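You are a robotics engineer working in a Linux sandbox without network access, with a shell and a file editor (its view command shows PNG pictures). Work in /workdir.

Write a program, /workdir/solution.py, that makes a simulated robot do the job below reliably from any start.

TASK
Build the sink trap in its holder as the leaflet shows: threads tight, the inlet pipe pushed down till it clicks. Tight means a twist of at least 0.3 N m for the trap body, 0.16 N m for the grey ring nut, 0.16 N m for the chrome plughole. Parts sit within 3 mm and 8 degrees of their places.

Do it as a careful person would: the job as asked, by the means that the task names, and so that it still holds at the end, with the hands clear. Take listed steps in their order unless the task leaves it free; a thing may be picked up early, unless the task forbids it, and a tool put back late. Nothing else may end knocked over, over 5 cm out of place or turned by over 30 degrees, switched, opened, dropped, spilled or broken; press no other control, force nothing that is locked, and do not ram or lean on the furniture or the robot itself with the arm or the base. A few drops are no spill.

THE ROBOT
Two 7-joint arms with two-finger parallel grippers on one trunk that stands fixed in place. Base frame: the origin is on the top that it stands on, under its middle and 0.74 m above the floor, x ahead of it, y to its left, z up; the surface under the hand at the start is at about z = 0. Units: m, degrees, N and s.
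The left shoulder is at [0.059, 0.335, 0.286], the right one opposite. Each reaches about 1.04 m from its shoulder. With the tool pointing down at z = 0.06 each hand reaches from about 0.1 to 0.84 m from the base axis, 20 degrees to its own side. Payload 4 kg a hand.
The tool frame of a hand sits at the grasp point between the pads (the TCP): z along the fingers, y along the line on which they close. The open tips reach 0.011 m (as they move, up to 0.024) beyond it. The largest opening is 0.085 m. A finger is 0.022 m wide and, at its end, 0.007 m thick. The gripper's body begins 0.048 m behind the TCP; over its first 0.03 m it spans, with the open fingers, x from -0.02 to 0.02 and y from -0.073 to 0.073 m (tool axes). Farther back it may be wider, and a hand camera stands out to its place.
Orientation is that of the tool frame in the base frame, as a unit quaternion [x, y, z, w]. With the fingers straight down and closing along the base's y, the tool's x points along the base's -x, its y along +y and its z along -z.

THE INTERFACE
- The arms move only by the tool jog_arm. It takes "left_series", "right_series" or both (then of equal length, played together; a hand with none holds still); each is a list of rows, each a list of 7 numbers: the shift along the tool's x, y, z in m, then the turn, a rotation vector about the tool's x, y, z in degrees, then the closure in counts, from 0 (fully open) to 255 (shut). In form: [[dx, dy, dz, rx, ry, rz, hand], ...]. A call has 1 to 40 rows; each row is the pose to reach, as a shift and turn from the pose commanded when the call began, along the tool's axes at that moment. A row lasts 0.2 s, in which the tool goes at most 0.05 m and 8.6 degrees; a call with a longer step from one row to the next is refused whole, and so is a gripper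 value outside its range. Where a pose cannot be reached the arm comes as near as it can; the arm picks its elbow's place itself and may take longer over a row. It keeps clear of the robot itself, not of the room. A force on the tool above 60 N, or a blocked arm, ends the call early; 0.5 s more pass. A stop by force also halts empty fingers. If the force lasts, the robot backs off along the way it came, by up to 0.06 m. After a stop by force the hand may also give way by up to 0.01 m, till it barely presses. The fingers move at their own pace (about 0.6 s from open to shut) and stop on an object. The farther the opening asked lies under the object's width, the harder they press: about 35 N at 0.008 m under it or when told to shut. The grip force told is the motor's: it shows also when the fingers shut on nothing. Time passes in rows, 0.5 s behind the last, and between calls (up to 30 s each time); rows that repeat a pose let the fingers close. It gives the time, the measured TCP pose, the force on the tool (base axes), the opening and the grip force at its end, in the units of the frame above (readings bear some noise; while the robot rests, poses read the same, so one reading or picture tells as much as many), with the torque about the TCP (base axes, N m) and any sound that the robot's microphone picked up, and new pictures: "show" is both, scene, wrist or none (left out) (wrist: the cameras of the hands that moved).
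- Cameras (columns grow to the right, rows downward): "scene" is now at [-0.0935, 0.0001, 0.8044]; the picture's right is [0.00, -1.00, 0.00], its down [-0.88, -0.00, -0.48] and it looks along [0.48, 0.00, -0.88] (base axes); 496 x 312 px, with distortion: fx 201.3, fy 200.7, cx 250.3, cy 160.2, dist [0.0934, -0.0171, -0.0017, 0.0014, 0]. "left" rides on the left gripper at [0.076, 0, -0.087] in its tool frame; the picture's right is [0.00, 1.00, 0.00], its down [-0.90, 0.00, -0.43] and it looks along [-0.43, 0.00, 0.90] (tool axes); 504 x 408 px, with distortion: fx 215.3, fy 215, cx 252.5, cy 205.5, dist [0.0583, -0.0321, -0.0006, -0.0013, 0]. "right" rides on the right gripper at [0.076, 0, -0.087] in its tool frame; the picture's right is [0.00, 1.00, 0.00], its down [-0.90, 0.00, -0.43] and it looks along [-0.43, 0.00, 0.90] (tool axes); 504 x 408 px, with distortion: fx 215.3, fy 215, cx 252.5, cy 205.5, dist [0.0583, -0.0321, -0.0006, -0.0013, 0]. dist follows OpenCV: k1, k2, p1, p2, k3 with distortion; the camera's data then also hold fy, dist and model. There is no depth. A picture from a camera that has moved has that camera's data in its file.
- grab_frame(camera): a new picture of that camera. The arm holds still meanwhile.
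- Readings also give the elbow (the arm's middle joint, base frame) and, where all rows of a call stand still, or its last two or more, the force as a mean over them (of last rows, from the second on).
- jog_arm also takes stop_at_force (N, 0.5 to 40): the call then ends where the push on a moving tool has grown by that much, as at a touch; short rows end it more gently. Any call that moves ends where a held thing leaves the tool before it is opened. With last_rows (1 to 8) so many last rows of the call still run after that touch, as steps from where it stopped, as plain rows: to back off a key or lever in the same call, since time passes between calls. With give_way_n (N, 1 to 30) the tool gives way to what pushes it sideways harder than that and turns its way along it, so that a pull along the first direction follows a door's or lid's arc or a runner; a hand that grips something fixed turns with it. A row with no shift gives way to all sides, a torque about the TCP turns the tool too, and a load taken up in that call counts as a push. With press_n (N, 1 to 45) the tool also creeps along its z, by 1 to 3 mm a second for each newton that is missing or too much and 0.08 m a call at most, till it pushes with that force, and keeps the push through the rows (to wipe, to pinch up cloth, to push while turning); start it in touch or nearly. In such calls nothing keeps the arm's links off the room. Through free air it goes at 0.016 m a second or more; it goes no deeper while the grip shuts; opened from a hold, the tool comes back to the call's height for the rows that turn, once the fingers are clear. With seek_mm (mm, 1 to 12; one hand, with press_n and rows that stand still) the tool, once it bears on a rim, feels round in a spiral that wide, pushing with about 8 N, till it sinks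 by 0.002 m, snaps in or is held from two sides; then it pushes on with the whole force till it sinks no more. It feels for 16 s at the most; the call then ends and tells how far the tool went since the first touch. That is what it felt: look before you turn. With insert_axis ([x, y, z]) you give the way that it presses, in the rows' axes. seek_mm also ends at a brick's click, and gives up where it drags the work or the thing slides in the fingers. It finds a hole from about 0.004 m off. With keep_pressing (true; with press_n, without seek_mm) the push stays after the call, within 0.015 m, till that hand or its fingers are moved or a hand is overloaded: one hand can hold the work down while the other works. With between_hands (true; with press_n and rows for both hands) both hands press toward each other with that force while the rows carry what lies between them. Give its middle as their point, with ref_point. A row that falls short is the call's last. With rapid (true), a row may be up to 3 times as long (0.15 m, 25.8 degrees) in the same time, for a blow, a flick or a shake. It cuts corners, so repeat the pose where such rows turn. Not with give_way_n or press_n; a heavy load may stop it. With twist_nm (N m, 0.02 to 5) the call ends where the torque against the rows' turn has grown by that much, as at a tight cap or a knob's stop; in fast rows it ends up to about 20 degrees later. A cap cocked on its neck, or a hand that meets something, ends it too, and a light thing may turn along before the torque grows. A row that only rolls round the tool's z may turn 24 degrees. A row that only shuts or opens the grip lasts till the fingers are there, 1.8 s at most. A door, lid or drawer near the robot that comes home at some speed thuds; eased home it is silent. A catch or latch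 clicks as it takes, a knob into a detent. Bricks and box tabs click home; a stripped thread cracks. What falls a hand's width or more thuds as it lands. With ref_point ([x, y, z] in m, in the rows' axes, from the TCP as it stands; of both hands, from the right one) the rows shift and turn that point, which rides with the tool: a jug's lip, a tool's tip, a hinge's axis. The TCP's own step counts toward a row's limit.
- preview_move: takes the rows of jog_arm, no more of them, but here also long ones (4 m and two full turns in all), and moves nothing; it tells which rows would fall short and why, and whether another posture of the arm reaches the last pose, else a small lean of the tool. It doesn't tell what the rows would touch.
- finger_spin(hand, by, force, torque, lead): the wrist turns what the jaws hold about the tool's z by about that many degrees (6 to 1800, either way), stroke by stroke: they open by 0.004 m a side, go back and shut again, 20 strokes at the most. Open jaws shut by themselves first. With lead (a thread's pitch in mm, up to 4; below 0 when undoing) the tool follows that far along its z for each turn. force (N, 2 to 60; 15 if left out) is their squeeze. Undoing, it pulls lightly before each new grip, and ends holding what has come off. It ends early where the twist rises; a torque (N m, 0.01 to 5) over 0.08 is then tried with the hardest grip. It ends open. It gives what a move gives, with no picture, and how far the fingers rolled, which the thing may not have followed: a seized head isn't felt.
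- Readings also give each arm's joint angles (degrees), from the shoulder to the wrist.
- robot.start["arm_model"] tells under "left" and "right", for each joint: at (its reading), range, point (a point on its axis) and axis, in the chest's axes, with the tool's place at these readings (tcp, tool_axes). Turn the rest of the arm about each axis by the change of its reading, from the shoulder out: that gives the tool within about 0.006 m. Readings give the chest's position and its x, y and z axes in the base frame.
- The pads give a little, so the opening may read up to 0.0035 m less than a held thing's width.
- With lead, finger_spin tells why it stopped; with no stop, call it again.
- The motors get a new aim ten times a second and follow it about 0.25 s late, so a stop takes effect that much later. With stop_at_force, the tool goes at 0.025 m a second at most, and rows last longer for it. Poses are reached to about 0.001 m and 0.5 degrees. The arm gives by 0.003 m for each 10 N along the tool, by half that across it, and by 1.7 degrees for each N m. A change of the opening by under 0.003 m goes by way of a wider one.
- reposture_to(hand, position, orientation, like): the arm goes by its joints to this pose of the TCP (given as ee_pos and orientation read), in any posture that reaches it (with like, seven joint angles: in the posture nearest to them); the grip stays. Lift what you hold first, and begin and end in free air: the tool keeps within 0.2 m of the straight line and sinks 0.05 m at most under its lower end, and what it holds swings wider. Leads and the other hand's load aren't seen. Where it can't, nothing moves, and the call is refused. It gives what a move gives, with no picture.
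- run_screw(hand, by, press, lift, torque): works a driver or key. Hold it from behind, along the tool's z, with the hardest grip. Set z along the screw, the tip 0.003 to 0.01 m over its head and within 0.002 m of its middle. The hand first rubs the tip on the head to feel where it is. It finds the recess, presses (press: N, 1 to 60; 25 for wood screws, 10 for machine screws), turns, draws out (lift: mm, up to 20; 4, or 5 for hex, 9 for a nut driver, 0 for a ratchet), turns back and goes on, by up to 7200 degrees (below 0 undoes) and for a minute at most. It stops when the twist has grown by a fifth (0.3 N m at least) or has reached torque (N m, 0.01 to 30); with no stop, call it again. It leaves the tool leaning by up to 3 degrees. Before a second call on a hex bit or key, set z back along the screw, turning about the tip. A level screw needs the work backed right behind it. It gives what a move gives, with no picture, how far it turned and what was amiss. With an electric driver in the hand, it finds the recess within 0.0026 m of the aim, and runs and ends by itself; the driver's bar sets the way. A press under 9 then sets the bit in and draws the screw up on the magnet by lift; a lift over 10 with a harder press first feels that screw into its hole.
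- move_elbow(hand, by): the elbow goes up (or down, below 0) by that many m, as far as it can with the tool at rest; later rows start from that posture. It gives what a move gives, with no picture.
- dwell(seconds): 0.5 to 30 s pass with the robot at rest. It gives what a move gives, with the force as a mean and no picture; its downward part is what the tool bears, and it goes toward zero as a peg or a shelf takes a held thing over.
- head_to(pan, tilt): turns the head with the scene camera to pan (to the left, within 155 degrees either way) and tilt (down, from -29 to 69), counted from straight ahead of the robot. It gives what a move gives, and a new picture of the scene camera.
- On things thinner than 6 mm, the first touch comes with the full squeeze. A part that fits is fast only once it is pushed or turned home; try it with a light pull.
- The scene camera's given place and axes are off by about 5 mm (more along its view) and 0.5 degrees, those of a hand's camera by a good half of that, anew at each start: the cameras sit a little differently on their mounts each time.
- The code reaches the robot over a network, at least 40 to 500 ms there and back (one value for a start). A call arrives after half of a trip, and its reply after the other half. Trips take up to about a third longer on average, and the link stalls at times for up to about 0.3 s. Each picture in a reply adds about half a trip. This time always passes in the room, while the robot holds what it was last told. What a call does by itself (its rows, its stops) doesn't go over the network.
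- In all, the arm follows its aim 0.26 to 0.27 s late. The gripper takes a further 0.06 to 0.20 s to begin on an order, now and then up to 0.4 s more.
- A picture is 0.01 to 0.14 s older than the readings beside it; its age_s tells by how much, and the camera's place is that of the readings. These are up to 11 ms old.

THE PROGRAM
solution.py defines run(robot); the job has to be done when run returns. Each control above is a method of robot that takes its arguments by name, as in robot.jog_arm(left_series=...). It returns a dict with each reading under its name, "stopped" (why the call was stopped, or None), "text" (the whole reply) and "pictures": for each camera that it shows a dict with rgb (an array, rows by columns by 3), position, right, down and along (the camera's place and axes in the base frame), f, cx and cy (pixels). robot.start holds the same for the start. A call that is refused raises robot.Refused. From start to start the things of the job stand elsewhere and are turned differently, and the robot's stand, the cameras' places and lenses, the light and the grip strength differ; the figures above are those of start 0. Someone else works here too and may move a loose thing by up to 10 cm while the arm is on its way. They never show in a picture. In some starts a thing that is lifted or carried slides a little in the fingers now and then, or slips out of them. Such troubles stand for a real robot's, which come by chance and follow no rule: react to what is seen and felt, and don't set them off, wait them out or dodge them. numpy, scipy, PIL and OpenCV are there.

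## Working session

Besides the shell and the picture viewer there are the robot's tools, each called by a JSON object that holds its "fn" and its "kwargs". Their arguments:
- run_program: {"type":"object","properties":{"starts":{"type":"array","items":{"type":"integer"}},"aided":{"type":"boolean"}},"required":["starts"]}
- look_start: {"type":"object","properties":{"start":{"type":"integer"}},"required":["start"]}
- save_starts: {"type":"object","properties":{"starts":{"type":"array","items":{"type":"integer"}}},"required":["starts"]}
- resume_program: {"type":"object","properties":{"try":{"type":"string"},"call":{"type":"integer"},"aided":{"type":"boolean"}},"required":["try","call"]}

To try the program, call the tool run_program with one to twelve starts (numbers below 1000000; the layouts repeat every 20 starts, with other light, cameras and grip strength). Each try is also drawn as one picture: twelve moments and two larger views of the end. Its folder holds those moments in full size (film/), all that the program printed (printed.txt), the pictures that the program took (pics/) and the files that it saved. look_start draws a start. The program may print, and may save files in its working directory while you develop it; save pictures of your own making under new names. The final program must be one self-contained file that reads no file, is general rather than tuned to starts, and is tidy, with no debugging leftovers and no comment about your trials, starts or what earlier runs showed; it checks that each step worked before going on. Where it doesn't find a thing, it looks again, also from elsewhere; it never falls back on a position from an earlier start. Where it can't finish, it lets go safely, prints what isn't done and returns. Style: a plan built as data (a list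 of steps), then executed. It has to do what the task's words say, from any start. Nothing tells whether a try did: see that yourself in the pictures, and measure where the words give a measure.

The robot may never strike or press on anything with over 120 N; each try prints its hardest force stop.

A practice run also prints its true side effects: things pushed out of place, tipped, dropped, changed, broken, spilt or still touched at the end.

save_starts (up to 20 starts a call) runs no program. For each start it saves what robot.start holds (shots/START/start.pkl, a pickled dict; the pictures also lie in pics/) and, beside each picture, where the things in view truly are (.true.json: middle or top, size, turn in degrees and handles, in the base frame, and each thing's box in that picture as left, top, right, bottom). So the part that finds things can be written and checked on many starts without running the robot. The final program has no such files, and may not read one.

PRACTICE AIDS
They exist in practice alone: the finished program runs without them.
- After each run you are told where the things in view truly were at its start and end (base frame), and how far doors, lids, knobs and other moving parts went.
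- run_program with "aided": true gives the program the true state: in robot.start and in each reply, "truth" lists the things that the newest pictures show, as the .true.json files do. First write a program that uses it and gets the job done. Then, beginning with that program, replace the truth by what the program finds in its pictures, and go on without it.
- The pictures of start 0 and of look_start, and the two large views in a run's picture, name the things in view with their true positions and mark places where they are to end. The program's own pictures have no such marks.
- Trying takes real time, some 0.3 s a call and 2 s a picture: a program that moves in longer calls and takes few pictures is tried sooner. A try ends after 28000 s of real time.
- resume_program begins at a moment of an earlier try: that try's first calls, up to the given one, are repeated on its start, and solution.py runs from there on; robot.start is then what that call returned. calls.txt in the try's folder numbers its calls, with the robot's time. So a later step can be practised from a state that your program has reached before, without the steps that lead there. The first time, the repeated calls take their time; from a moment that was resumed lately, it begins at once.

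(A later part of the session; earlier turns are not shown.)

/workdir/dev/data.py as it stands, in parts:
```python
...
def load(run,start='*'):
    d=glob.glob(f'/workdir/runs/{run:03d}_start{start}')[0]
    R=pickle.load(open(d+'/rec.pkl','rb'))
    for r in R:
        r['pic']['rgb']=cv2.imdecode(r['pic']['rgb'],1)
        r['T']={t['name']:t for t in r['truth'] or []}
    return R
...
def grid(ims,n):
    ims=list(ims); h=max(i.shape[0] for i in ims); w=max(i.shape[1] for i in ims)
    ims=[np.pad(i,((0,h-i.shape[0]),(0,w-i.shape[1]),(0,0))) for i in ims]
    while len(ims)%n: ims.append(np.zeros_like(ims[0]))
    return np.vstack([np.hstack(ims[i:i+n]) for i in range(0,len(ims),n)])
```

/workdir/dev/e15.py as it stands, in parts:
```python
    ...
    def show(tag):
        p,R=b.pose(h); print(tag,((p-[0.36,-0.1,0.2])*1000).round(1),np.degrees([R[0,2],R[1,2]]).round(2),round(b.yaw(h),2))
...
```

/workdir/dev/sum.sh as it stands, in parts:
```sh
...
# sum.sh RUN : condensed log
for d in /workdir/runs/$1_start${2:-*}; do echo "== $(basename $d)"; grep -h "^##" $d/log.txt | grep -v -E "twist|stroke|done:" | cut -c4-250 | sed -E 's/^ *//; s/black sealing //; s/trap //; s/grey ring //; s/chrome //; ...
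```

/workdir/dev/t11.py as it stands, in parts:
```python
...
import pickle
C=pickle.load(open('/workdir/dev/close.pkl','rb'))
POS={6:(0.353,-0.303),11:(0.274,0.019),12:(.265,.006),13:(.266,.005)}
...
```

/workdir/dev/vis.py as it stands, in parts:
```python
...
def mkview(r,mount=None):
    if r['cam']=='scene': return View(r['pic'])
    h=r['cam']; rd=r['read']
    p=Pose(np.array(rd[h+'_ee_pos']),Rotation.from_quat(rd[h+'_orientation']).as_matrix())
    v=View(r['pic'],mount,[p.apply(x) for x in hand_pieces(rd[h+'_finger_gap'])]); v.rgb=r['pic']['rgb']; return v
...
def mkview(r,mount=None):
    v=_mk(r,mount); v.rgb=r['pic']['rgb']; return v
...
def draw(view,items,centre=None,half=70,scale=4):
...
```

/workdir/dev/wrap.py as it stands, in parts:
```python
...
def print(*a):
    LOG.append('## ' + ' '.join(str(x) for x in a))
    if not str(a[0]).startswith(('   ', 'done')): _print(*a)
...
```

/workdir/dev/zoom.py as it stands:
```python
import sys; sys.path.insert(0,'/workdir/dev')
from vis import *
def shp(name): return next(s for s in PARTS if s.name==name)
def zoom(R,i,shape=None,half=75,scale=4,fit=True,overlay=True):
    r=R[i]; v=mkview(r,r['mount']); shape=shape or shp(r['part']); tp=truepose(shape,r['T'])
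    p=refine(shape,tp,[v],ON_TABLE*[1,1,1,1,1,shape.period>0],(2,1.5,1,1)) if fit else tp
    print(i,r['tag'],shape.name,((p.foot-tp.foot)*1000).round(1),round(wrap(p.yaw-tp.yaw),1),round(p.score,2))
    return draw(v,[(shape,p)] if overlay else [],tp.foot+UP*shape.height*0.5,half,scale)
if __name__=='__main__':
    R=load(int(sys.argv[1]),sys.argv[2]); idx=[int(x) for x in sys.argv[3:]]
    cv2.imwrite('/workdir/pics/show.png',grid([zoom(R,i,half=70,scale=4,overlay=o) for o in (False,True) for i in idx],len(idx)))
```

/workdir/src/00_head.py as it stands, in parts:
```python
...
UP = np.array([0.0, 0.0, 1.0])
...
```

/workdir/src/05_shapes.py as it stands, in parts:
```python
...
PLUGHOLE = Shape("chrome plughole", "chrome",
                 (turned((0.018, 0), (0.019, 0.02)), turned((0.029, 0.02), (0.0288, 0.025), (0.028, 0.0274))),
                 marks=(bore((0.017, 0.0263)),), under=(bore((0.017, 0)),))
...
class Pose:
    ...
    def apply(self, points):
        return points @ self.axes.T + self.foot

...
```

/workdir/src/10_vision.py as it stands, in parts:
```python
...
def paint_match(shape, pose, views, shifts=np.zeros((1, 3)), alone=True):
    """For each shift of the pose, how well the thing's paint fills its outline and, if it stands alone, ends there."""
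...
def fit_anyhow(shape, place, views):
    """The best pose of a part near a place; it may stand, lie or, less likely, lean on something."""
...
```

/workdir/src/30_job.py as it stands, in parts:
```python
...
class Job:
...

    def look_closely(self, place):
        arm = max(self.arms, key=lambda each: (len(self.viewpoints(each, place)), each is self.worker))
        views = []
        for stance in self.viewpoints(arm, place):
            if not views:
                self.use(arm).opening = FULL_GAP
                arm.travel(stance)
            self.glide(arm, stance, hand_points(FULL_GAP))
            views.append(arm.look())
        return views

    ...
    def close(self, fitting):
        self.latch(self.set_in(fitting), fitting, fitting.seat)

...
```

{"fn": "run_program", "kwargs": {"starts": [21,23,24,26,27,28,35,39], "aided": true}}

```text
start 21: the program ran to its end; ended at 783 s after 389 calls; force stops 0; side effects: none; picture: runs/034_start21/film.png
truly, at the start (base frame, m): trap bottom middle [0.351, 0.223, 0.026], turned -49.0 degrees; black sealing ring middle [0.265, 0.072, 0.012], turned -108.0 degrees; red seal middle [0.474, 0.116, 0.006], turned -98.0 degrees; blue stopper middle [0.248, -0.192, 0.014], turned -118.0 degrees; trap body middle [0.159, 0.05, 0.036], turned 106.0 degrees; grey ring nut middle [0.196, -0.072, 0.009], turned 122.0 degrees; inlet pipe middle [0.322, -0.177, 0.036], turned 168.0 degrees; chrome plughole middle [0.473, -0.135, 0.014], turned -149.0 degrees; trap leaflet middle [0.631, -0.05, 0.133], turned -91.0 degrees; cross handle middle [0.368, 0.54, 0.142], turned -90.0 degrees; red scrap tray middle [0.298, 0.36, 0.009], turned -90.0 degrees; brass tap head middle [0.368,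 0.54, 0.111], turned -90.0 degrees; tap leaflet middle [0.631, 0.52, 0.133], turned -90.0 degrees; seal rest middle [0.265, 0.072, 0.005], turned -108.0 degrees
truly, at the end (base frame, m): trap bottom middle [0.368, -0.03, 0.032], turned -89.0 degrees; blue stopper middle [0.368, -0.03, 0.176], turned -87.0 degrees; trap body middle [0.369, -0.044, 0.085], turned -84.0 degrees; grey ring nut middle [0.368, -0.03, 0.123], turned 146.0 degrees; inlet pipe middle [0.368, -0.03, 0.123], turned -172.0 degrees; chrome plughole middle [0.368, -0.03, 0.157], turned -150.0 degrees; cross handle middle [0.368, 0.54, 0.142], turned -90.0 degrees; brass tap head middle [0.368, 0.54, 0.111], turned -90.0 degrees; dark peg middle [0.258, -0.618, 0.065], turned -90.0 degrees; pale dowel middle [0.208, -0.618, 0.049], turned -90.0 degrees; pale dowel middle [0.258, -0.568, 0.049], turned -90.0 degrees; pale dowel middle [0.208, -0.568, 0.049], turned -90.0 degrees; pale dowel middle [0.158, -0.618, 0.049], turned -90.0 degrees; pale dowel middle [0.158, -0.568, 0.049], turned -90.0 degrees; dowel block middle [0.208, -0.593, 0.013], turned -90.0 degrees; rack foot middle [0.31, -0.685, 0.02], turned -90.0 degrees

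start 23: the program ran to its end; ended at 821 s after 383 calls; force stops 0; side effects: none; picture: runs/034_start23/film.png
truly, at the start (base frame, m): trap bottom middle [0.255, -0.258, 0.026], turned -80.0 degrees; black sealing ring middle [0.32, 0.018, 0.012], turned -119.0 degrees; red seal middle [0.373, 0.117, 0.006], turned 158.0 degrees; blue stopper middle [0.258, -0.129, 0.014], turned 97.0 degrees; trap body middle [0.134, 0.027, 0.036], turned -127.0 degrees; grey ring nut middle [0.369, -0.367, 0.009], turned 171.0 degrees; inlet pipe middle [0.409, -0.253, 0.036], turned -49.0 degrees; chrome plughole middle [0.451, 0.001, 0.014], turned 89.0 degrees; trap leaflet middle [0.628, -0.214, 0.133], turned -90.0 degrees; seal rest middle [0.32, 0.018, 0.005], turned -119.0 degrees; tap leaflet middle [0.632, 0.42, 0.133], turned -90.0 degrees; red scrap tray middle [0.298, 0.26, 0.009], turned -90.0 degrees; cross handle middle [0.368, 0.44, 0.142], turned -90.0 degrees; brass tap head middle [0.368, 0.44, 0.111], turned -90.0 degrees; pale dowel middle [0.258, -0.668, 0.049], turned -90.0 degrees
truly, at the end (base frame, m): trap bottom middle [0.368, -0.131, 0.032], turned -90.0 degrees; black sealing ring middle [0.368, -0.131, 0.046], turned -147.0 degrees; blue stopper middle [0.368, -0.13, 0.176], turned 105.0 degrees; trap body middle [0.369, -0.145, 0.085], turned -86.0 degrees; grey ring nut middle [0.368, -0.131, 0.123], turned -116.0 degrees; inlet pipe middle [0.368, -0.131, 0.123], turned -3.0 degrees; chrome plughole middle [0.368, -0.131, 0.157], turned 76.0 degrees; cross handle middle [0.368, 0.44, 0.142], turned -90.0 degrees; dark peg middle [0.258, -0.718, 0.065], turned -90.0 degrees; pale dowel middle [0.258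, -0.668, 0.049], turned -90.0 degrees; pale dowel middle [0.208, -0.668, 0.049], turned -90.0 degrees; pale dowel middle [0.158, -0.668, 0.049], turned -90.0 degrees; pale dowel middle [0.208, -0.718, 0.049], turned -90.0 degrees; brass tap head middle [0.368, 0.44, 0.111], turned -90.0 degrees; pale dowel middle [0.158, -0.718, 0.049], turned -90.0 degrees; dowel block middle [0.208, -0.693, 0.013], turned -90.0 degrees

start 24: the program ran to its end; ended at 966 s after 404 calls; force stops 0; side effects: none; picture: runs/034_start24/film.png
truly, at the start (base frame, m): trap bottom middle [0.267, -0.034, 0.026], turned 48.0 degrees; black sealing ring middle [0.277, 0.11, 0.012], turned -108.0 degrees; red seal middle [0.221, 0.262, 0.006], turned 129.0 degrees; blue stopper middle [0.3, -0.292, 0.014], turned -20.0 degrees; trap body middle [0.394, 0.122, 0.036], turned 164.0 degrees; grey ring nut middle [0.429, -0.16, 0.009], turned 34.0 degrees; inlet pipe middle [0.418, -0.256, 0.036], turned -48.0 degrees; chrome plughole middle [0.174, 0.048, 0.014], turned 79.0 degrees; trap leaflet middle [0.627, -0.051, 0.133], turned -90.0 degrees; cross handle middle [0.368, 0.54, 0.142], turned -90.0 degrees; red scrap tray middle [0.298, 0.36, 0.009], turned -90.0 degrees; seal rest middle [0.277, 0.11, 0.005], turned -108.0 degrees; tap leaflet middle [0.631, 0.52, 0.133], turned -90.0 degrees; brass tap head middle [0.368, 0.54, 0.111], turned -90.0 degrees
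truly, at the end (base frame, m): trap bottom middle [0.368, -0.03, 0.032], turned 31.0 degrees; black sealing ring middle [0.368, -0.031, 0.046], turned -136.0 degrees; blue stopper middle [0.368, -0.03, 0.176], turned 9.0 degrees; trap body middle [0.369, -0.044, 0.085], turned -88.0 degrees; grey ring nut middle [0.368, -0.03, 0.123], turned 5.0 degrees; inlet pipe middle [0.368, -0.03, 0.123], turned -4.0 degrees; chrome plughole middle [0.368, -0.03, 0.157], turned 61.0 degrees; cross handle middle [0.368, 0.54, 0.142], turned -90.0 degrees; brass tap head middle [0.368, 0.54, 0.111], turned -90.0 degrees; dark peg middle [0.258, -0.618, 0.065], turned -90.0 degrees; pale dowel middle [0.208, -0.618, 0.049], turned -90.0 degrees; pale dowel middle [0.258, -0.568, 0.049], turned -90.0 degrees; pale dowel middle [0.208, -0.568, 0.049], turned -90.0 degrees; pale dowel middle [0.158, -0.618, 0.049], turned -90.0 degrees; pale dowel middle [0.158, -0.568, 0.049], turned -90.0 degrees; dowel block middle [0.208, -0.593, 0.013], turned -90.0 degrees

start 26: the program ran to its end; ended at 917 s after 421 calls; force stops 0; side effects: none; picture: runs/034_start26/film.png
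truly, at the start (base frame, m): trap bottom middle [0.423, 0.294, 0.026], turned -13.0 degrees; black sealing ring middle [0.326, 0.132, 0.012], turned -105.0 degrees; red seal middle [0.123, 0.133, 0.006], turned 11.0 degrees; blue stopper middle [0.394, -0.152, 0.014], turned 68.0 degrees; trap body middle [0.436, 0.137, 0.036], turned -90.0 degrees; grey ring nut middle [0.128, -0.187, 0.009], turned 59.0 degrees; inlet pipe middle [0.355, -0.296, 0.036], turned 177.0 degrees; chrome plughole middle [0.174, -0.012, 0.014], turned 108.0 degrees; trap leaflet middle [0.62, -0.145, 0.133], turned -89.0 degrees; seal rest middle [0.326, 0.132, 0.005], turned -105.0 degrees; red scrap tray middle [0.298, 0.36, 0.009], turned -90.0 degrees; cross handle middle [0.368, 0.54, 0.142], turned -90.0 degrees; brass tap head middle [0.368, 0.54, 0.111], turned -90.0 degrees; tap leaflet middle [0.632, 0.52, 0.133], turned -90.0 degrees
truly, at the end (base frame, m): trap bottom middle [0.368, -0.03, 0.032], turned -30.0 degrees; blue stopper middle [0.368, -0.029, 0.176], turned 149.0 degrees; trap body middle [0.369, -0.044, 0.085], turned -87.0 degrees; grey ring nut middle [0.368, -0.03, 0.123], turned 129.0 degrees; inlet pipe middle [0.368, -0.03, 0.123], turned -141.0 degrees; chrome plughole middle [0.368, -0.03, 0.157], turned 91.0 degrees; cross handle middle [0.368, 0.54, 0.142], turned -90.0 degrees; brass tap head middle [0.368, 0.54, 0.111], turned -90.0 degrees; dark peg middle [0.258, -0.618, 0.065], turned -90.0 degrees; pale dowel middle [0.208, -0.618, 0.049], turned -90.0 degrees; pale dowel middle [0.258, -0.568, 0.049], turned -90.0 degrees; pale dowel middle [0.208, -0.568, 0.049], turned -90.0 degrees; pale dowel middle [0.158, -0.618, 0.049], turned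 -90.0 degrees; pale dowel middle [0.158, -0.568, 0.049], turned -90.0 degrees; dowel block middle [0.208, -0.593, 0.013], turned -90.0 degrees; rack foot middle [0.31, -0.685, 0.02], turned -90.0 degrees

start 27: the program ran to its end; ended at 836 s after 350 calls; force stops 0; side effects: none; picture: runs/034_start27/film.png
truly, at the start (base frame, m): trap bottom middle [0.161, 0.1, 0.026], turned -21.0 degrees; black sealing ring middle [0.282, 0.138, 0.012], turned -69.0 degrees; red seal middle [0.226, -0.085, 0.006], turned -107.0 degrees; blue stopper middle [0.443, -0.219, 0.014], turned -153.0 degrees; trap body middle [0.403, 0.135, 0.036], turned -105.0 degrees; grey ring nut middle [0.398, -0.122, 0.009], turned 71.0 degrees; inlet pipe middle [0.489, -0.082, 0.036], turned -91.0 degrees; chrome plughole middle [0.277, -0.261, 0.014], turned -68.0 degrees; seal rest middle [0.282, 0.138, 0.005], turned -69.0 degrees; red scrap tray middle [0.298, 0.36, 0.009], turned -90.0 degrees; trap leaflet middle [0.632, -0.03, 0.133], turned -90.0 degrees; cross handle middle [0.368, 0.54, 0.142], turned -90.0 degrees; brass tap head middle [0.368, 0.54, 0.111], turned -90.0 degrees; tap leaflet middle [0.631, 0.52, 0.133], turned -90.0 degrees
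truly, at the end (base frame, m): trap bottom middle [0.368, -0.03, 0.032], turned -32.0 degrees; blue stopper middle [0.443, -0.219, 0.014], turned -153.0 degrees; trap body middle [0.368, -0.044, 0.085], turned -90.0 degrees; grey ring nut middle [0.368, -0.03, 0.123], turned 84.0 degrees; inlet pipe middle [0.368, -0.03, 0.123], turned -100.0 degrees; chrome plughole middle [0.341, -0.206, 0.023], turned -63.0 degrees; cross handle middle [0.368, 0.54, 0.142], turned -90.0 degrees; brass tap head middle [0.368, 0.54, 0.111], turned -90.0 degrees; dark peg middle [0.258, -0.618, 0.065], turned -90.0 degrees; pale dowel middle [0.208, -0.618, 0.049], turned -90.0 degrees; pale dowel middle [0.258, -0.568, 0.049], turned -90.0 degrees; pale dowel middle [0.208, -0.568, 0.049], turned -90.0 degrees; pale dowel middle [0.158, -0.618, 0.049], turned -90.0 degrees; pale dowel middle [0.158, -0.568, 0.049], turned -90.0 degrees; dowel block middle [0.208, -0.593, 0.013], turned -90.0 degrees; rack foot middle [0.31, -0.685, 0.02], turned -90.0 degrees
stopped because the chrome plughole is not found; not done: screw in the chrome plughole; put in the blue stopper

start 28: the program ran to its end; ended at 868 s after 422 calls; force stops 0; side effects: none; picture: runs/034_start28/film.png
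truly, at the start (base frame, m): trap bottom middle [0.278, -0.146, 0.026], turned -98.0 degrees; black sealing ring middle [0.215, 0.176, 0.012], turned -100.0 degrees; red seal middle [0.213, 0.291, 0.006], turned 153.0 degrees; blue stopper middle [0.158, -0.293, 0.014], turned 62.0 degrees; trap body middle [0.324, 0.171, 0.036], turned 50.0 degrees; grey ring nut middle [0.083, 0.111, 0.009], turned -7.0 degrees; inlet pipe middle [0.384, -0.11, 0.036], turned -9.0 degrees; chrome plughole middle [0.0, -0.102, 0.014], turned 12.0 degrees; trap leaflet middle [0.532, 0.02, 0.133], turned -90.0 degrees; seal rest middle [0.215, 0.176, 0.005], turned -100.0 degrees; red scrap tray middle [0.198, 0.41, 0.009], turned -90.0 degrees; cross handle middle [0.268, 0.59, 0.142], turned -90.0 degrees; tap leaflet middle [0.531, 0.57, 0.133], turned -90.0 degrees
truly, at the end (base frame, m): trap bottom middle [0.268, 0.02, 0.032], turned -88.0 degrees; blue stopper middle [0.268, 0.02, 0.176], turned 41.0 degrees; trap body middle [0.269, 0.006, 0.085], turned -86.0 degrees; grey ring nut middle [0.268, 0.02, 0.123], turned -40.0 degrees; inlet pipe middle [0.268, 0.02, 0.123], turned 15.0 degrees; chrome plughole middle [0.268, 0.02, 0.157], turned 99.0 degrees; cross handle middle [0.268, 0.59, 0.142], turned -90.0 degrees; brass tap head middle [0.268, 0.59, 0.111], turned -90.0 degrees; dark peg middle [0.158, -0.568, 0.065], turned -90.0 degrees; pale dowel middle [0.158, -0.518, 0.049], turned -90.0 degrees; pale dowel middle [0.108, -0.568, 0.049], turned -90.0 degrees; rack foot middle [0.21, -0.635, 0.02], turned -90.0 degrees; pale dowel middle [0.108, -0.518, 0.049], turned -90.0 degrees; pale dowel middle [0.058, -0.568, 0.049], turned -90.0 degrees; pale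 dowel middle [0.058, -0.518, 0.049], turned -90.0 degrees; dowel block middle [0.108, -0.543, 0.013], turned -90.0 degrees

start 35: the program ran to its end; ended at 793 s after 371 calls; force stops 0; side effects: none; picture: runs/034_start35/film.png
truly, at the start (base frame, m): trap bottom middle [0.418, 0.181, 0.026], turned -158.0 degrees; black sealing ring middle [0.293, 0.131, 0.012], turned -85.0 degrees; red seal middle [0.214, 0.028, 0.006], turned 18.0 degrees; blue stopper middle [0.276, -0.103, 0.014], turned -69.0 degrees; trap body middle [0.382, 0.29, 0.036], turned 174.0 degrees; grey ring nut middle [0.164, 0.151, 0.009], turned 104.0 degrees; inlet pipe middle [0.444, -0.085, 0.036], turned -97.0 degrees; chrome plughole middle [0.064, -0.094, 0.014], turned 28.0 degrees; trap leaflet middle [0.628, 0.02, 0.133], turned -91.0 degrees; seal rest middle [0.293, 0.131, 0.005], turned -85.0 degrees; red scrap tray middle [0.298, 0.41, 0.009], turned -90.0 degrees; cross handle middle [0.368, 0.59, 0.142], turned -90.0 degrees; brass tap head middle [0.368, 0.59, 0.111], turned -90.0 degrees
truly, at the end (base frame, m): trap bottom middle [0.368, 0.02, 0.032], turned 153.0 degrees; blue stopper middle [0.367, 0.02, 0.176], turned -58.0 degrees; trap body middle [0.369, 0.006, 0.085], turned -84.0 degrees; grey ring nut middle [0.368, 0.02, 0.123], turned 80.0 degrees; inlet pipe middle [0.368, 0.02, 0.123], turned -82.0 degrees; chrome plughole middle [0.368, 0.02, 0.157], turned 82.0 degrees; cross handle middle [0.368, 0.59, 0.142], turned -90.0 degrees; brass tap head middle [0.368, 0.59, 0.111], turned -90.0 degrees; dark peg middle [0.258, -0.568, 0.065], turned -90.0 degrees; pale dowel middle [0.208, -0.568, 0.049], turned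 -90.0 degrees; pale dowel middle [0.258, -0.518, 0.049], turned -90.0 degrees; pale dowel middle [0.158, -0.568, 0.049], turned -90.0 degrees; pale dowel middle [0.208, -0.518, 0.049], turned -90.0 degrees; pale dowel middle [0.158, -0.518, 0.049], turned -90.0 degrees; rack foot middle [0.31, -0.635, 0.02], turned -90.0 degrees; dowel block middle [0.208, -0.543, 0.013], turned -90.0 degrees

start 39: the program ran to its end; ended at 991 s after 412 calls; force stops 0; side effects: none; picture: runs/034_start39/film.png
truly, at the start (base frame, m): trap bottom middle [0.411, -0.163, 0.026], turned 13.0 degrees; black sealing ring middle [0.237, 0.072, 0.012], turned -80.0 degrees; red seal middle [0.142, 0.168, 0.006], turned -87.0 degrees; blue stopper middle [0.213, -0.045, 0.014], turned 82.0 degrees; trap body middle [0.362, 0.111, 0.036], turned 43.0 degrees; grey ring nut middle [0.115, 0.008, 0.009], turned 63.0 degrees; inlet pipe middle [0.265, -0.286, 0.036], turned 28.0 degrees; chrome plughole middle [0.195, -0.135, 0.014], turned -52.0 degrees; trap leaflet middle [0.576, -0.029, 0.133], turned -90.0 degrees; seal rest middle [0.237, 0.072, 0.005], turned -80.0 degrees; red scrap tray middle [0.248, 0.31, 0.009], turned -90.0 degrees; cross handle middle [0.318, 0.49, 0.142], turned -90.0 degrees; tap leaflet middle [0.582, 0.47, 0.133], turned -90.0 degrees; brass tap head middle [0.318, 0.49, 0.111], turned -90.0 degrees
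truly, at the end (base frame, m): trap bottom middle [0.318, -0.08, 0.032], turned 31.0 degrees; blue stopper middle [0.318, -0.08, 0.176], turned 93.0 degrees; trap body middle [0.318, -0.094, 0.085], turned -88.0 degrees; grey ring nut middle [0.318, -0.08, 0.123], turned 46.0 degrees; inlet pipe middle [0.318, -0.08, 0.123], turned 71.0 degrees; chrome plughole middle [0.318, -0.08, 0.157], turned -51.0 degrees; cross handle middle [0.318, 0.49, 0.142], turned -90.0 degrees; brass tap head middle [0.318, 0.49, 0.111], turned -90.0 degrees; dark peg middle [0.208, -0.668, 0.065], turned -90.0 degrees; pale dowel middle [0.208, -0.618, 0.049], turned -90.0 degrees; pale dowel middle [0.158, -0.618, 0.049], turned -90.0 degrees; pale dowel middle [0.158, -0.668, 0.049], turned -90.0 degrees; pale dowel middle [0.108, -0.618, 0.049], turned -90.0 degrees; pale dowel middle [0.108, -0.668, 0.049], turned -90.0 degrees; dowel block middle [0.158, -0.643, 0.013], turned -90.0 degrees; rack foot middle [0.26, -0.735, 0.02], turned -90.0 degrees
```

```bash
cd /workdir; for d in runs/034_start*; do echo "== $d"; grep -h -E "^## *(dropped|aside|search|fallen|anyhow|stopped)|SLID|left the tool|out of reach|blocked" $d/log.txt | sed -E 's/ y[-0-9.]+ z.*J\[[^]]*\]//; s/np.float[0-9]*//g; s/array//g' | tr -s ' ' | cut -c1-230; done
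```

```text
== runs/034_start21
## inhand trap bottom [0.4 0.1 2.8] [ 0.5 -0.7 -3.7] 0.92 SLID
## fallen trap body [(([0.19, 0.08, 0. ]), 0, 0.61), (([0.19, 0.08, 0.07]), 180, 0.32), (([ 0.04, -0. , 0. ]), 0, 0.0), (([ 0.02, -0.01, 0.07]), 180, 0.07), (([0.01, 0.02, 0. ]), 0, 0.0)]
## anyhow trap body [(0, 0.76), (93, 0.0), (93, 0.0), (180, 0.18)] [(0, 0.76), (172, 0.33), (0, 0.53), (58, 0.17), (71, 0.18), (173, 0.29)]
## search trap body [0.187 0.085 0.036] 0 0 0.76
== runs/034_start23
## fallen grey ring nut [(([ 0.44, -0.33, 0. ]), 0, 0.55), (([ 0.53, -0.4 , 0.03]), 90, 0.18), (([ 0.55, -0.27, 0.03]), 90, 0.17)]
## anyhow grey ring nut [(0, 0.67), (90, 0.09), (180, 0.29)] [(0, 0.66), (76, 0.2), (173, 0.36), (0, 0.67), (32, 0.3), (160, 0.27)]
## search grey ring nut [ 0.435 -0.326 0.009] 0 0 0.67
## inhand chrome plughole [2.4 0.7 0.1] [-1.4 0.6 0. ] 0.82 SLID
## inhand blue stopper [ 0.6 -0.4 3.6] [0.1 0.1 0. ] 0.96 SLID
== runs/034_start24
## aside red seal [0.329 0.197 0.028] 240 -10 -3
## fallen red seal [(([0.28, 0.31, 0.02]), 90, 0.3), (([0.32, 0.31, 0.02]), 90, 0.27), (([0.33, 0.2 , 0.01]), 180, 0.72), (([0.28, 0.39, 0.01]), 15, 0.11)]
## anyhow red seal [(0, 0.97), (90, 0.13), (180, 0.88)] [(0, 0.97), (140, 0.57), (179, 0.96), (1, 0.96), (21, 0.71), (180, 0.96)]
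## search red seal [0.331 0.2 0.005] 0 0 0.97
## aside blue stopper [ 0.328 -0.222 0.043] 120 -10 5
## fallen blue stopper [(([ 0.33, -0.22, 0. ]), 0, 0.74)]
## anyhow blue stopper [(0, 0.87), (57, 0.25), (134, 0.28)] [(1, 0.87), (36, 0.41), (180, 0.87), (1, 0.87), (1, 0.87), (123, 0.4)]
## search blue stopper [ 0.329 -0.225 0.014] 0 0 0.87
== runs/034_start26
111 screw/set_in/offer/carry/glide l t210.9 p[0.4232, 0.0843, 0.0991] stopped in row 9 (left hand): the held thing left the tool; the commanded pose is now the measured one
## dropped trap body
## fallen trap body [(([0.43, 0.16, 0. ]), 0, 0.65), (([0.44, 0.13, 0. ]), 0, 0.0), (([0.55, 0.04, 0. ]), 0, 0.0), (([ 0.36, -0.04, 0. ]), 0, 0.0), (([ 0.54, -0.02, 0. ]), 0, 0.0), (([0.57, 0.04, 0. ]), 0, 0.0)]
## anyhow trap body [(0, 0.71), (93, 0.0), (93, 0.0), (180, 0.19)] [(0, 0.71), (178, 0.31), (0, 0.7), (173, 0.3)]
## search trap body [0.434 0.158 0.036] 0 0 0.71
## aside grey ring nut [ 0.228 -0.098 0.021] 140 -10 32
## fallen grey ring nut [(([ 0.23, -0.1 , 0. ]), 0, 0.58), (([ 0.41, -0.06, 0.03]), 90, 0.19)]
## anyhow grey ring nut [(0, 0.64), (90, 0.07), (180, 0.25)] [(0, 0.66), (85, 0.09), (174, 0.32), (0, 0.67), (22, 0.26), (155, 0.17)]
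## search grey ring nut [ 0.231 -0.1 0.009] 0 0 0.64
== runs/034_start27
280 screw_into_pipe/set_in/offer/carry/glide l t654.6 p[0.3314, -0.1638, 0.1183] stopped in row 12 (left hand): the held thing left the tool; the commanded pose is now the measured one
## dropped chrome plughole
## fallen chrome plughole [(([ 0.32, -0.22, 0.02]), 63, 0.27), (([ 0.37, -0.04, 0.02]), 63, 0.2)]
## anyhow chrome plughole [(0, 0.0), (63, 0.27), (180, 0.0)] [(62, 0.32)]
## search chrome plughole [ 0.329 -0.211 0.023] 63 23 0.27
## anyhow chrome plughole [(0, 0.0), (63, 0.0), (180, 0.0)] []
## search chrome plughole [ 0.376 -0.035 0.014] 0 0 0.0
## fallen chrome plughole [(([0.58, 0.41, 0.02]), 63, 0.17), (([0.55, 0.32, 0. ]), 15, 0.15), (([0.55, 0.15, 0. ]), 0, 0.0), (([ 0.55, -0.21, 0. ]), 0, 0.0), (([-0. , 0.02, 0. ]), 0, 0.0), (([ 0.01, -0.02, 0. ]), 0, 0.0)]
## anyhow chrome plughole [(0, 0.0), (63, 0.0), (180, 0.0)] []
## search chrome plughole [0.598 0.383 0.014] 0 0 0.0
## anyhow chrome plughole [(0, 0.0), (63, 0.12), (180, 0.0)] [(66, 0.13)]
## search chrome plughole [0.571 0.335 0.023] 63 -177 0.12
## fallen chrome plughole [(([-0.05, 0.49, 0. ]), 15, 0.07), (([ 0.56, -0.22, 0. ]), 0, 0.0), (([0.61, 0.49, 0. ]), 0, 0.0), (([0.55, 0.15, 0. ]), 0, 0.0), (([0.58, 0.32, 0. ]), 0, 0.0), (([ 0.04, -0.5 , 0. ]), 0, 0.12)]
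## stopped because the chrome plughole is not found; not done: screw in the chrome plughole; put in the blue stopper
== runs/034_start28
## aside red seal [0.329 0.196 0.028] 240 -10 -3
## fallen red seal [(([0.33, 0.2 , 0.01]), 180, 0.73), (([0.22, 0.38, 0.01]), 15, 0.26), (([0.16, 0.37, 0.02]), 90, 0.26)]
## anyhow red seal [(0, 0.97), (90, 0.15), (180, 0.92)] [(1, 0.96), (144, 0.44), (180, 0.95), (1, 0.96), (25, 0.49), (180, 0.95)]
## search red seal [0.33 0.199 0.005] 0 0 0.97
## inhand chrome plughole [1.6 0.6 0.9] [ 2.2 -1.8 0. ] 0.76 SLID
## aside blue stopper [ 0.287 -0.126 0.043] 170 15 47
## fallen blue stopper [(([ 0.28, -0.13, 0. ]), 0, 0.74)]
## anyhow blue stopper [(0, 0.87), (57, 0.25), (134, 0.3)] [(1, 0.87), (37, 0.42), (151, 0.48), (1, 0.88), (1, 0.87), (127, 0.41)]
## search blue stopper [ 0.279 -0.125 0.014] 0 0 0.87
== runs/034_start35
== runs/034_start39
167 set_in/offer/carry/glide r t398.6 p[0.2903, 0.0014, 0.135] stopped in row 21 (right hand): the held thing left the tool; the commanded pose is now the measured one
## dropped red seal
## fallen red seal [(([ 0.3, -0. , 0. ]), 0, 0.72)]
## anyhow red seal [(0, 0.51), (90, 0.14), (180, 0.39)] [(9, 0.9), (149, 0.45), (171, 0.86), (9, 0.89), (36, 0.41), (167, 0.86)]
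## search red seal [ 0.299 -0. 0.009] 9 90 0.85
## aside inlet pipe [ 0.36 -0.274 0.079] 190 15 -1
## fallen inlet pipe [(([ 0.35, -0.27, 0. ]), 0, 0.82), (([ 0.49, -0.09, 0. ]), 0, 0.12), (([ 0.21, -0.14, 0. ]), 0, 0.0), (([ 0.48, -0.16, 0. ]), 0, 0.0), (([ 0.51, -0.22, 0.07]), 180, 0.11), (([ 0.5 , -0.21, 0. ]), 0, 0.0)]
## anyhow inlet pipe [(0, 0.73), (81, 0.0), (180, 0.0)] [(0, 0.74), (0, 0.74), (160, 0.13)]
## search inlet pipe [ 0.355 -0.275 0.036] 0 0 0.73
```

View /workdir/runs/034_start27/film.png

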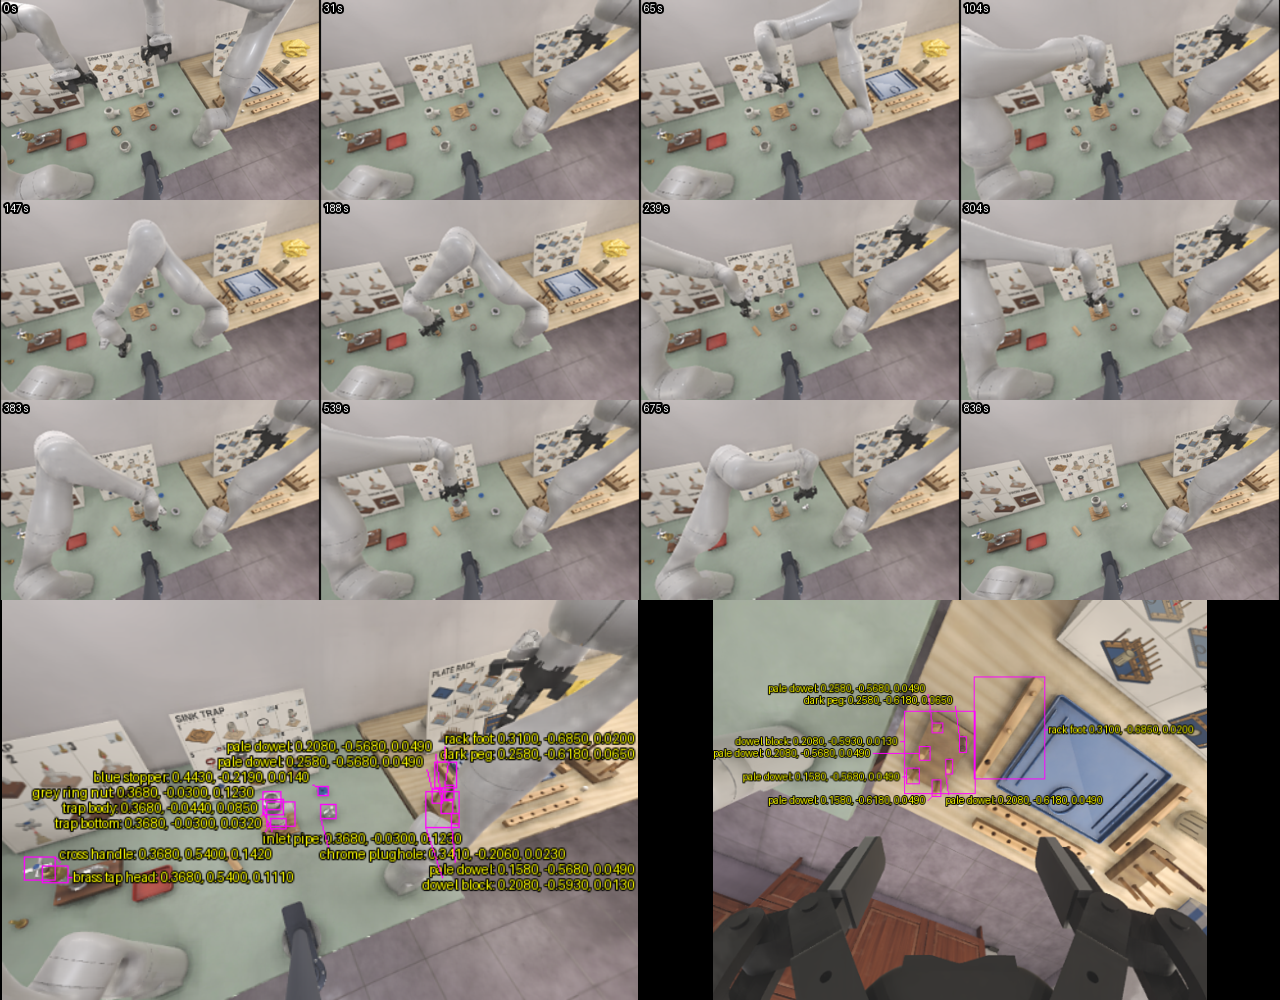

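```bash
cd /workdir && cat > dev/t12.py <<'E'
import sys,time; sys.path.insert(0,'/workdir/dev')
from zoom import *
R=load(34,27)
idx=[i for i,r in enumerate(R) if 'look_closely' in r['tag']][:3]
print(idx,R[idx[0]]['T'].get('chrome plughole'))
sh=PLUGHOLE; place=np.array([0.341,-0.206,0])
vs=[mkview(R[i],R[i]['mount']) for i in idx]
p=fit_anyhow(sh,place,vs); print(p.apply(UP*sh.height/2),p.tilt,p.score, paint_match(sh,p,vs))
ims=[draw(v,[],place+UP*.02,65,3) for v in vs]+[draw(v,[(sh,p)],place+UP*.02,65,3) for v in vs]
for v in vs:
    v.rgb=np.repeat((v.paints['chrome']*255).astype(np.uint8)[...,None],3,2); ims.append(draw(v,[],place+UP*.02,65,3))
cv2.imwrite('pics/show.png',grid(ims,3))
E
python3 dev/t12.py
```

```text
[72, 73, 74] {'name': 'chrome plughole', 'centre': [0.328, -0.211, 0.023], 'size': [0.059, 0.059, 0.027], 'yaw': -63.0, 'tilt': 62, 'foot_top_z': [-0.014, 0.06]}
   anyhow chrome plughole [(0, 0.0), (63, 0.27), (180, 0.0)] [(62, 0.32)]
[ 0.32856491 -0.21120258  0.02297905] 63.0 0.26993512246916473 [0.33622456]
```

View /workdir/pics/show.png

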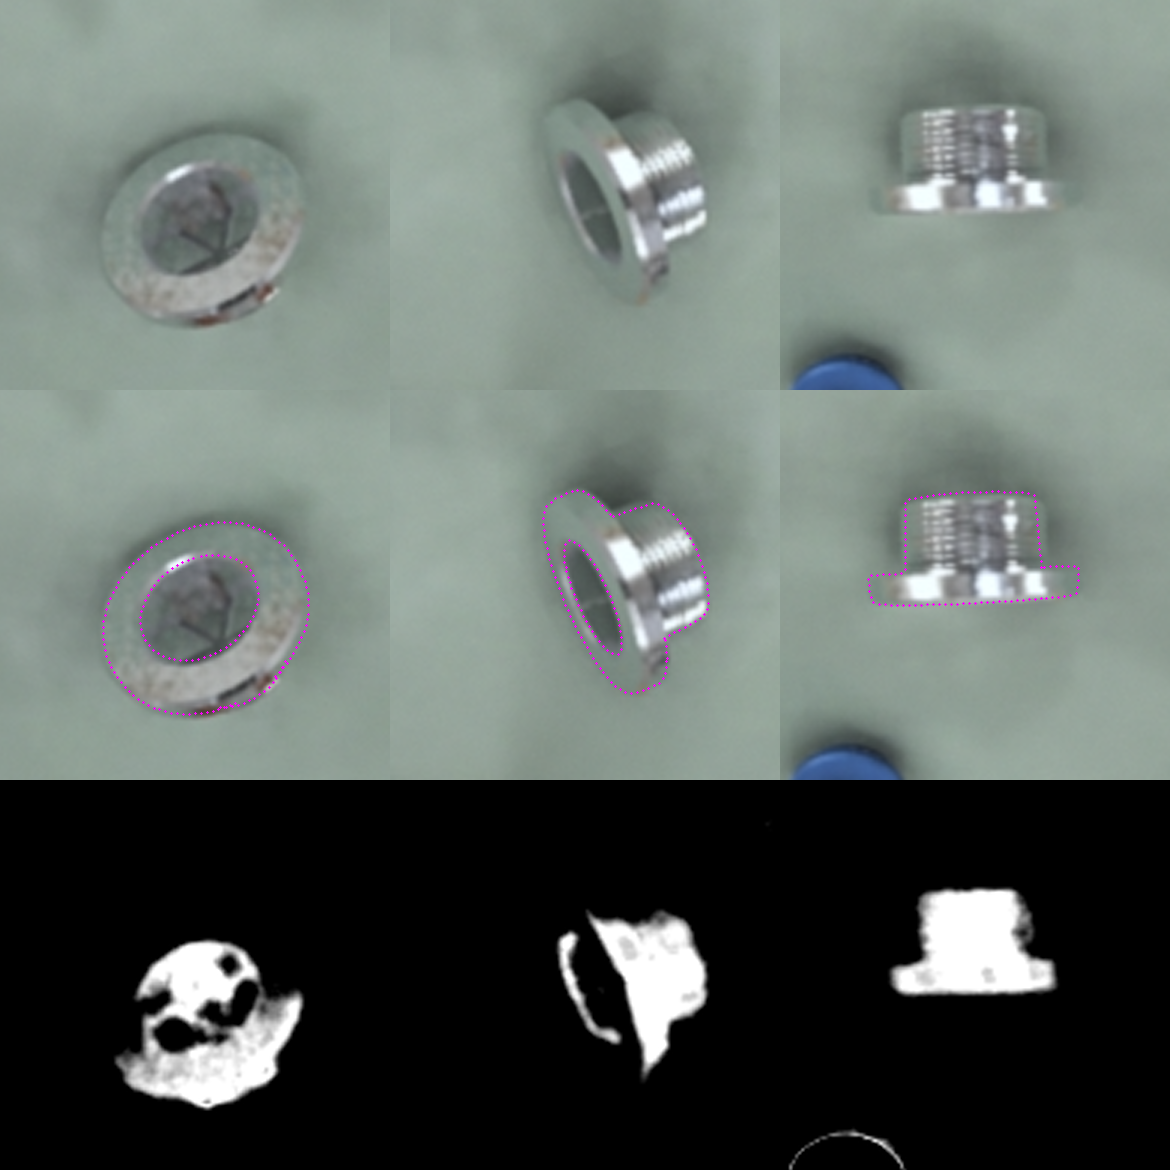

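```bash
cd /workdir && cat > dev/t13.py <<'E'
import sys,time,pickle; sys.path.insert(0,'/workdir/dev')
from zoom import *
R=load(34,27); C=pickle.load(open('/workdir/dev/close.pkl','rb'))
sets=[([R[i] for i in (72,73,74)],np.array([0.328,-0.211,0.02])),(C[23][6],np.array([0.443,0.34,0.02]))]
ims=[]
for rs,place in sets:
  for ch in (1,):
    for r in rs:
        v=mkview(r,r['mount'])
        rgb = cv2.GaussianBlur(r['pic']["rgb"].astype(np.float32), (0, 0), 0.6)
        red, green, blue = np.moveaxis(np.log(rgb + 6), 2, 0)
        tones = np.dstack([(red + green + blue) / 3, green - (red + blue) / 2, red - blue])
        mat=np.median(tones[v.paints['mat']*v.clear>0.9],axis=0); print(mat)
        t=tones-mat
        a=draw(v,[],place,75,2)
        v.rgb=np.repeat(np.clip(200+t[...,1]*2500,0,255).astype(np.uint8)[...,None],3,2); ims+= [a,draw(v,[],place,75,2)]
cv2.imwrite('pics/show.png',grid(ims[0::2][:3]+ims[1::2][:3]+ims[0::2][3:]+ims[1::2][3:],3))
E
python3 dev/t13.py
```

```text
[ 5.090384    0.07667875 -0.03689098]
[ 5.0838842   0.07913971 -0.03879642]
[ 5.0892544   0.07820606 -0.03603172]
[5.154927   0.06631875 0.01063323]
[5.0934916  0.06747937 0.01446414]
[5.1130757  0.06676674 0.01430702]
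```

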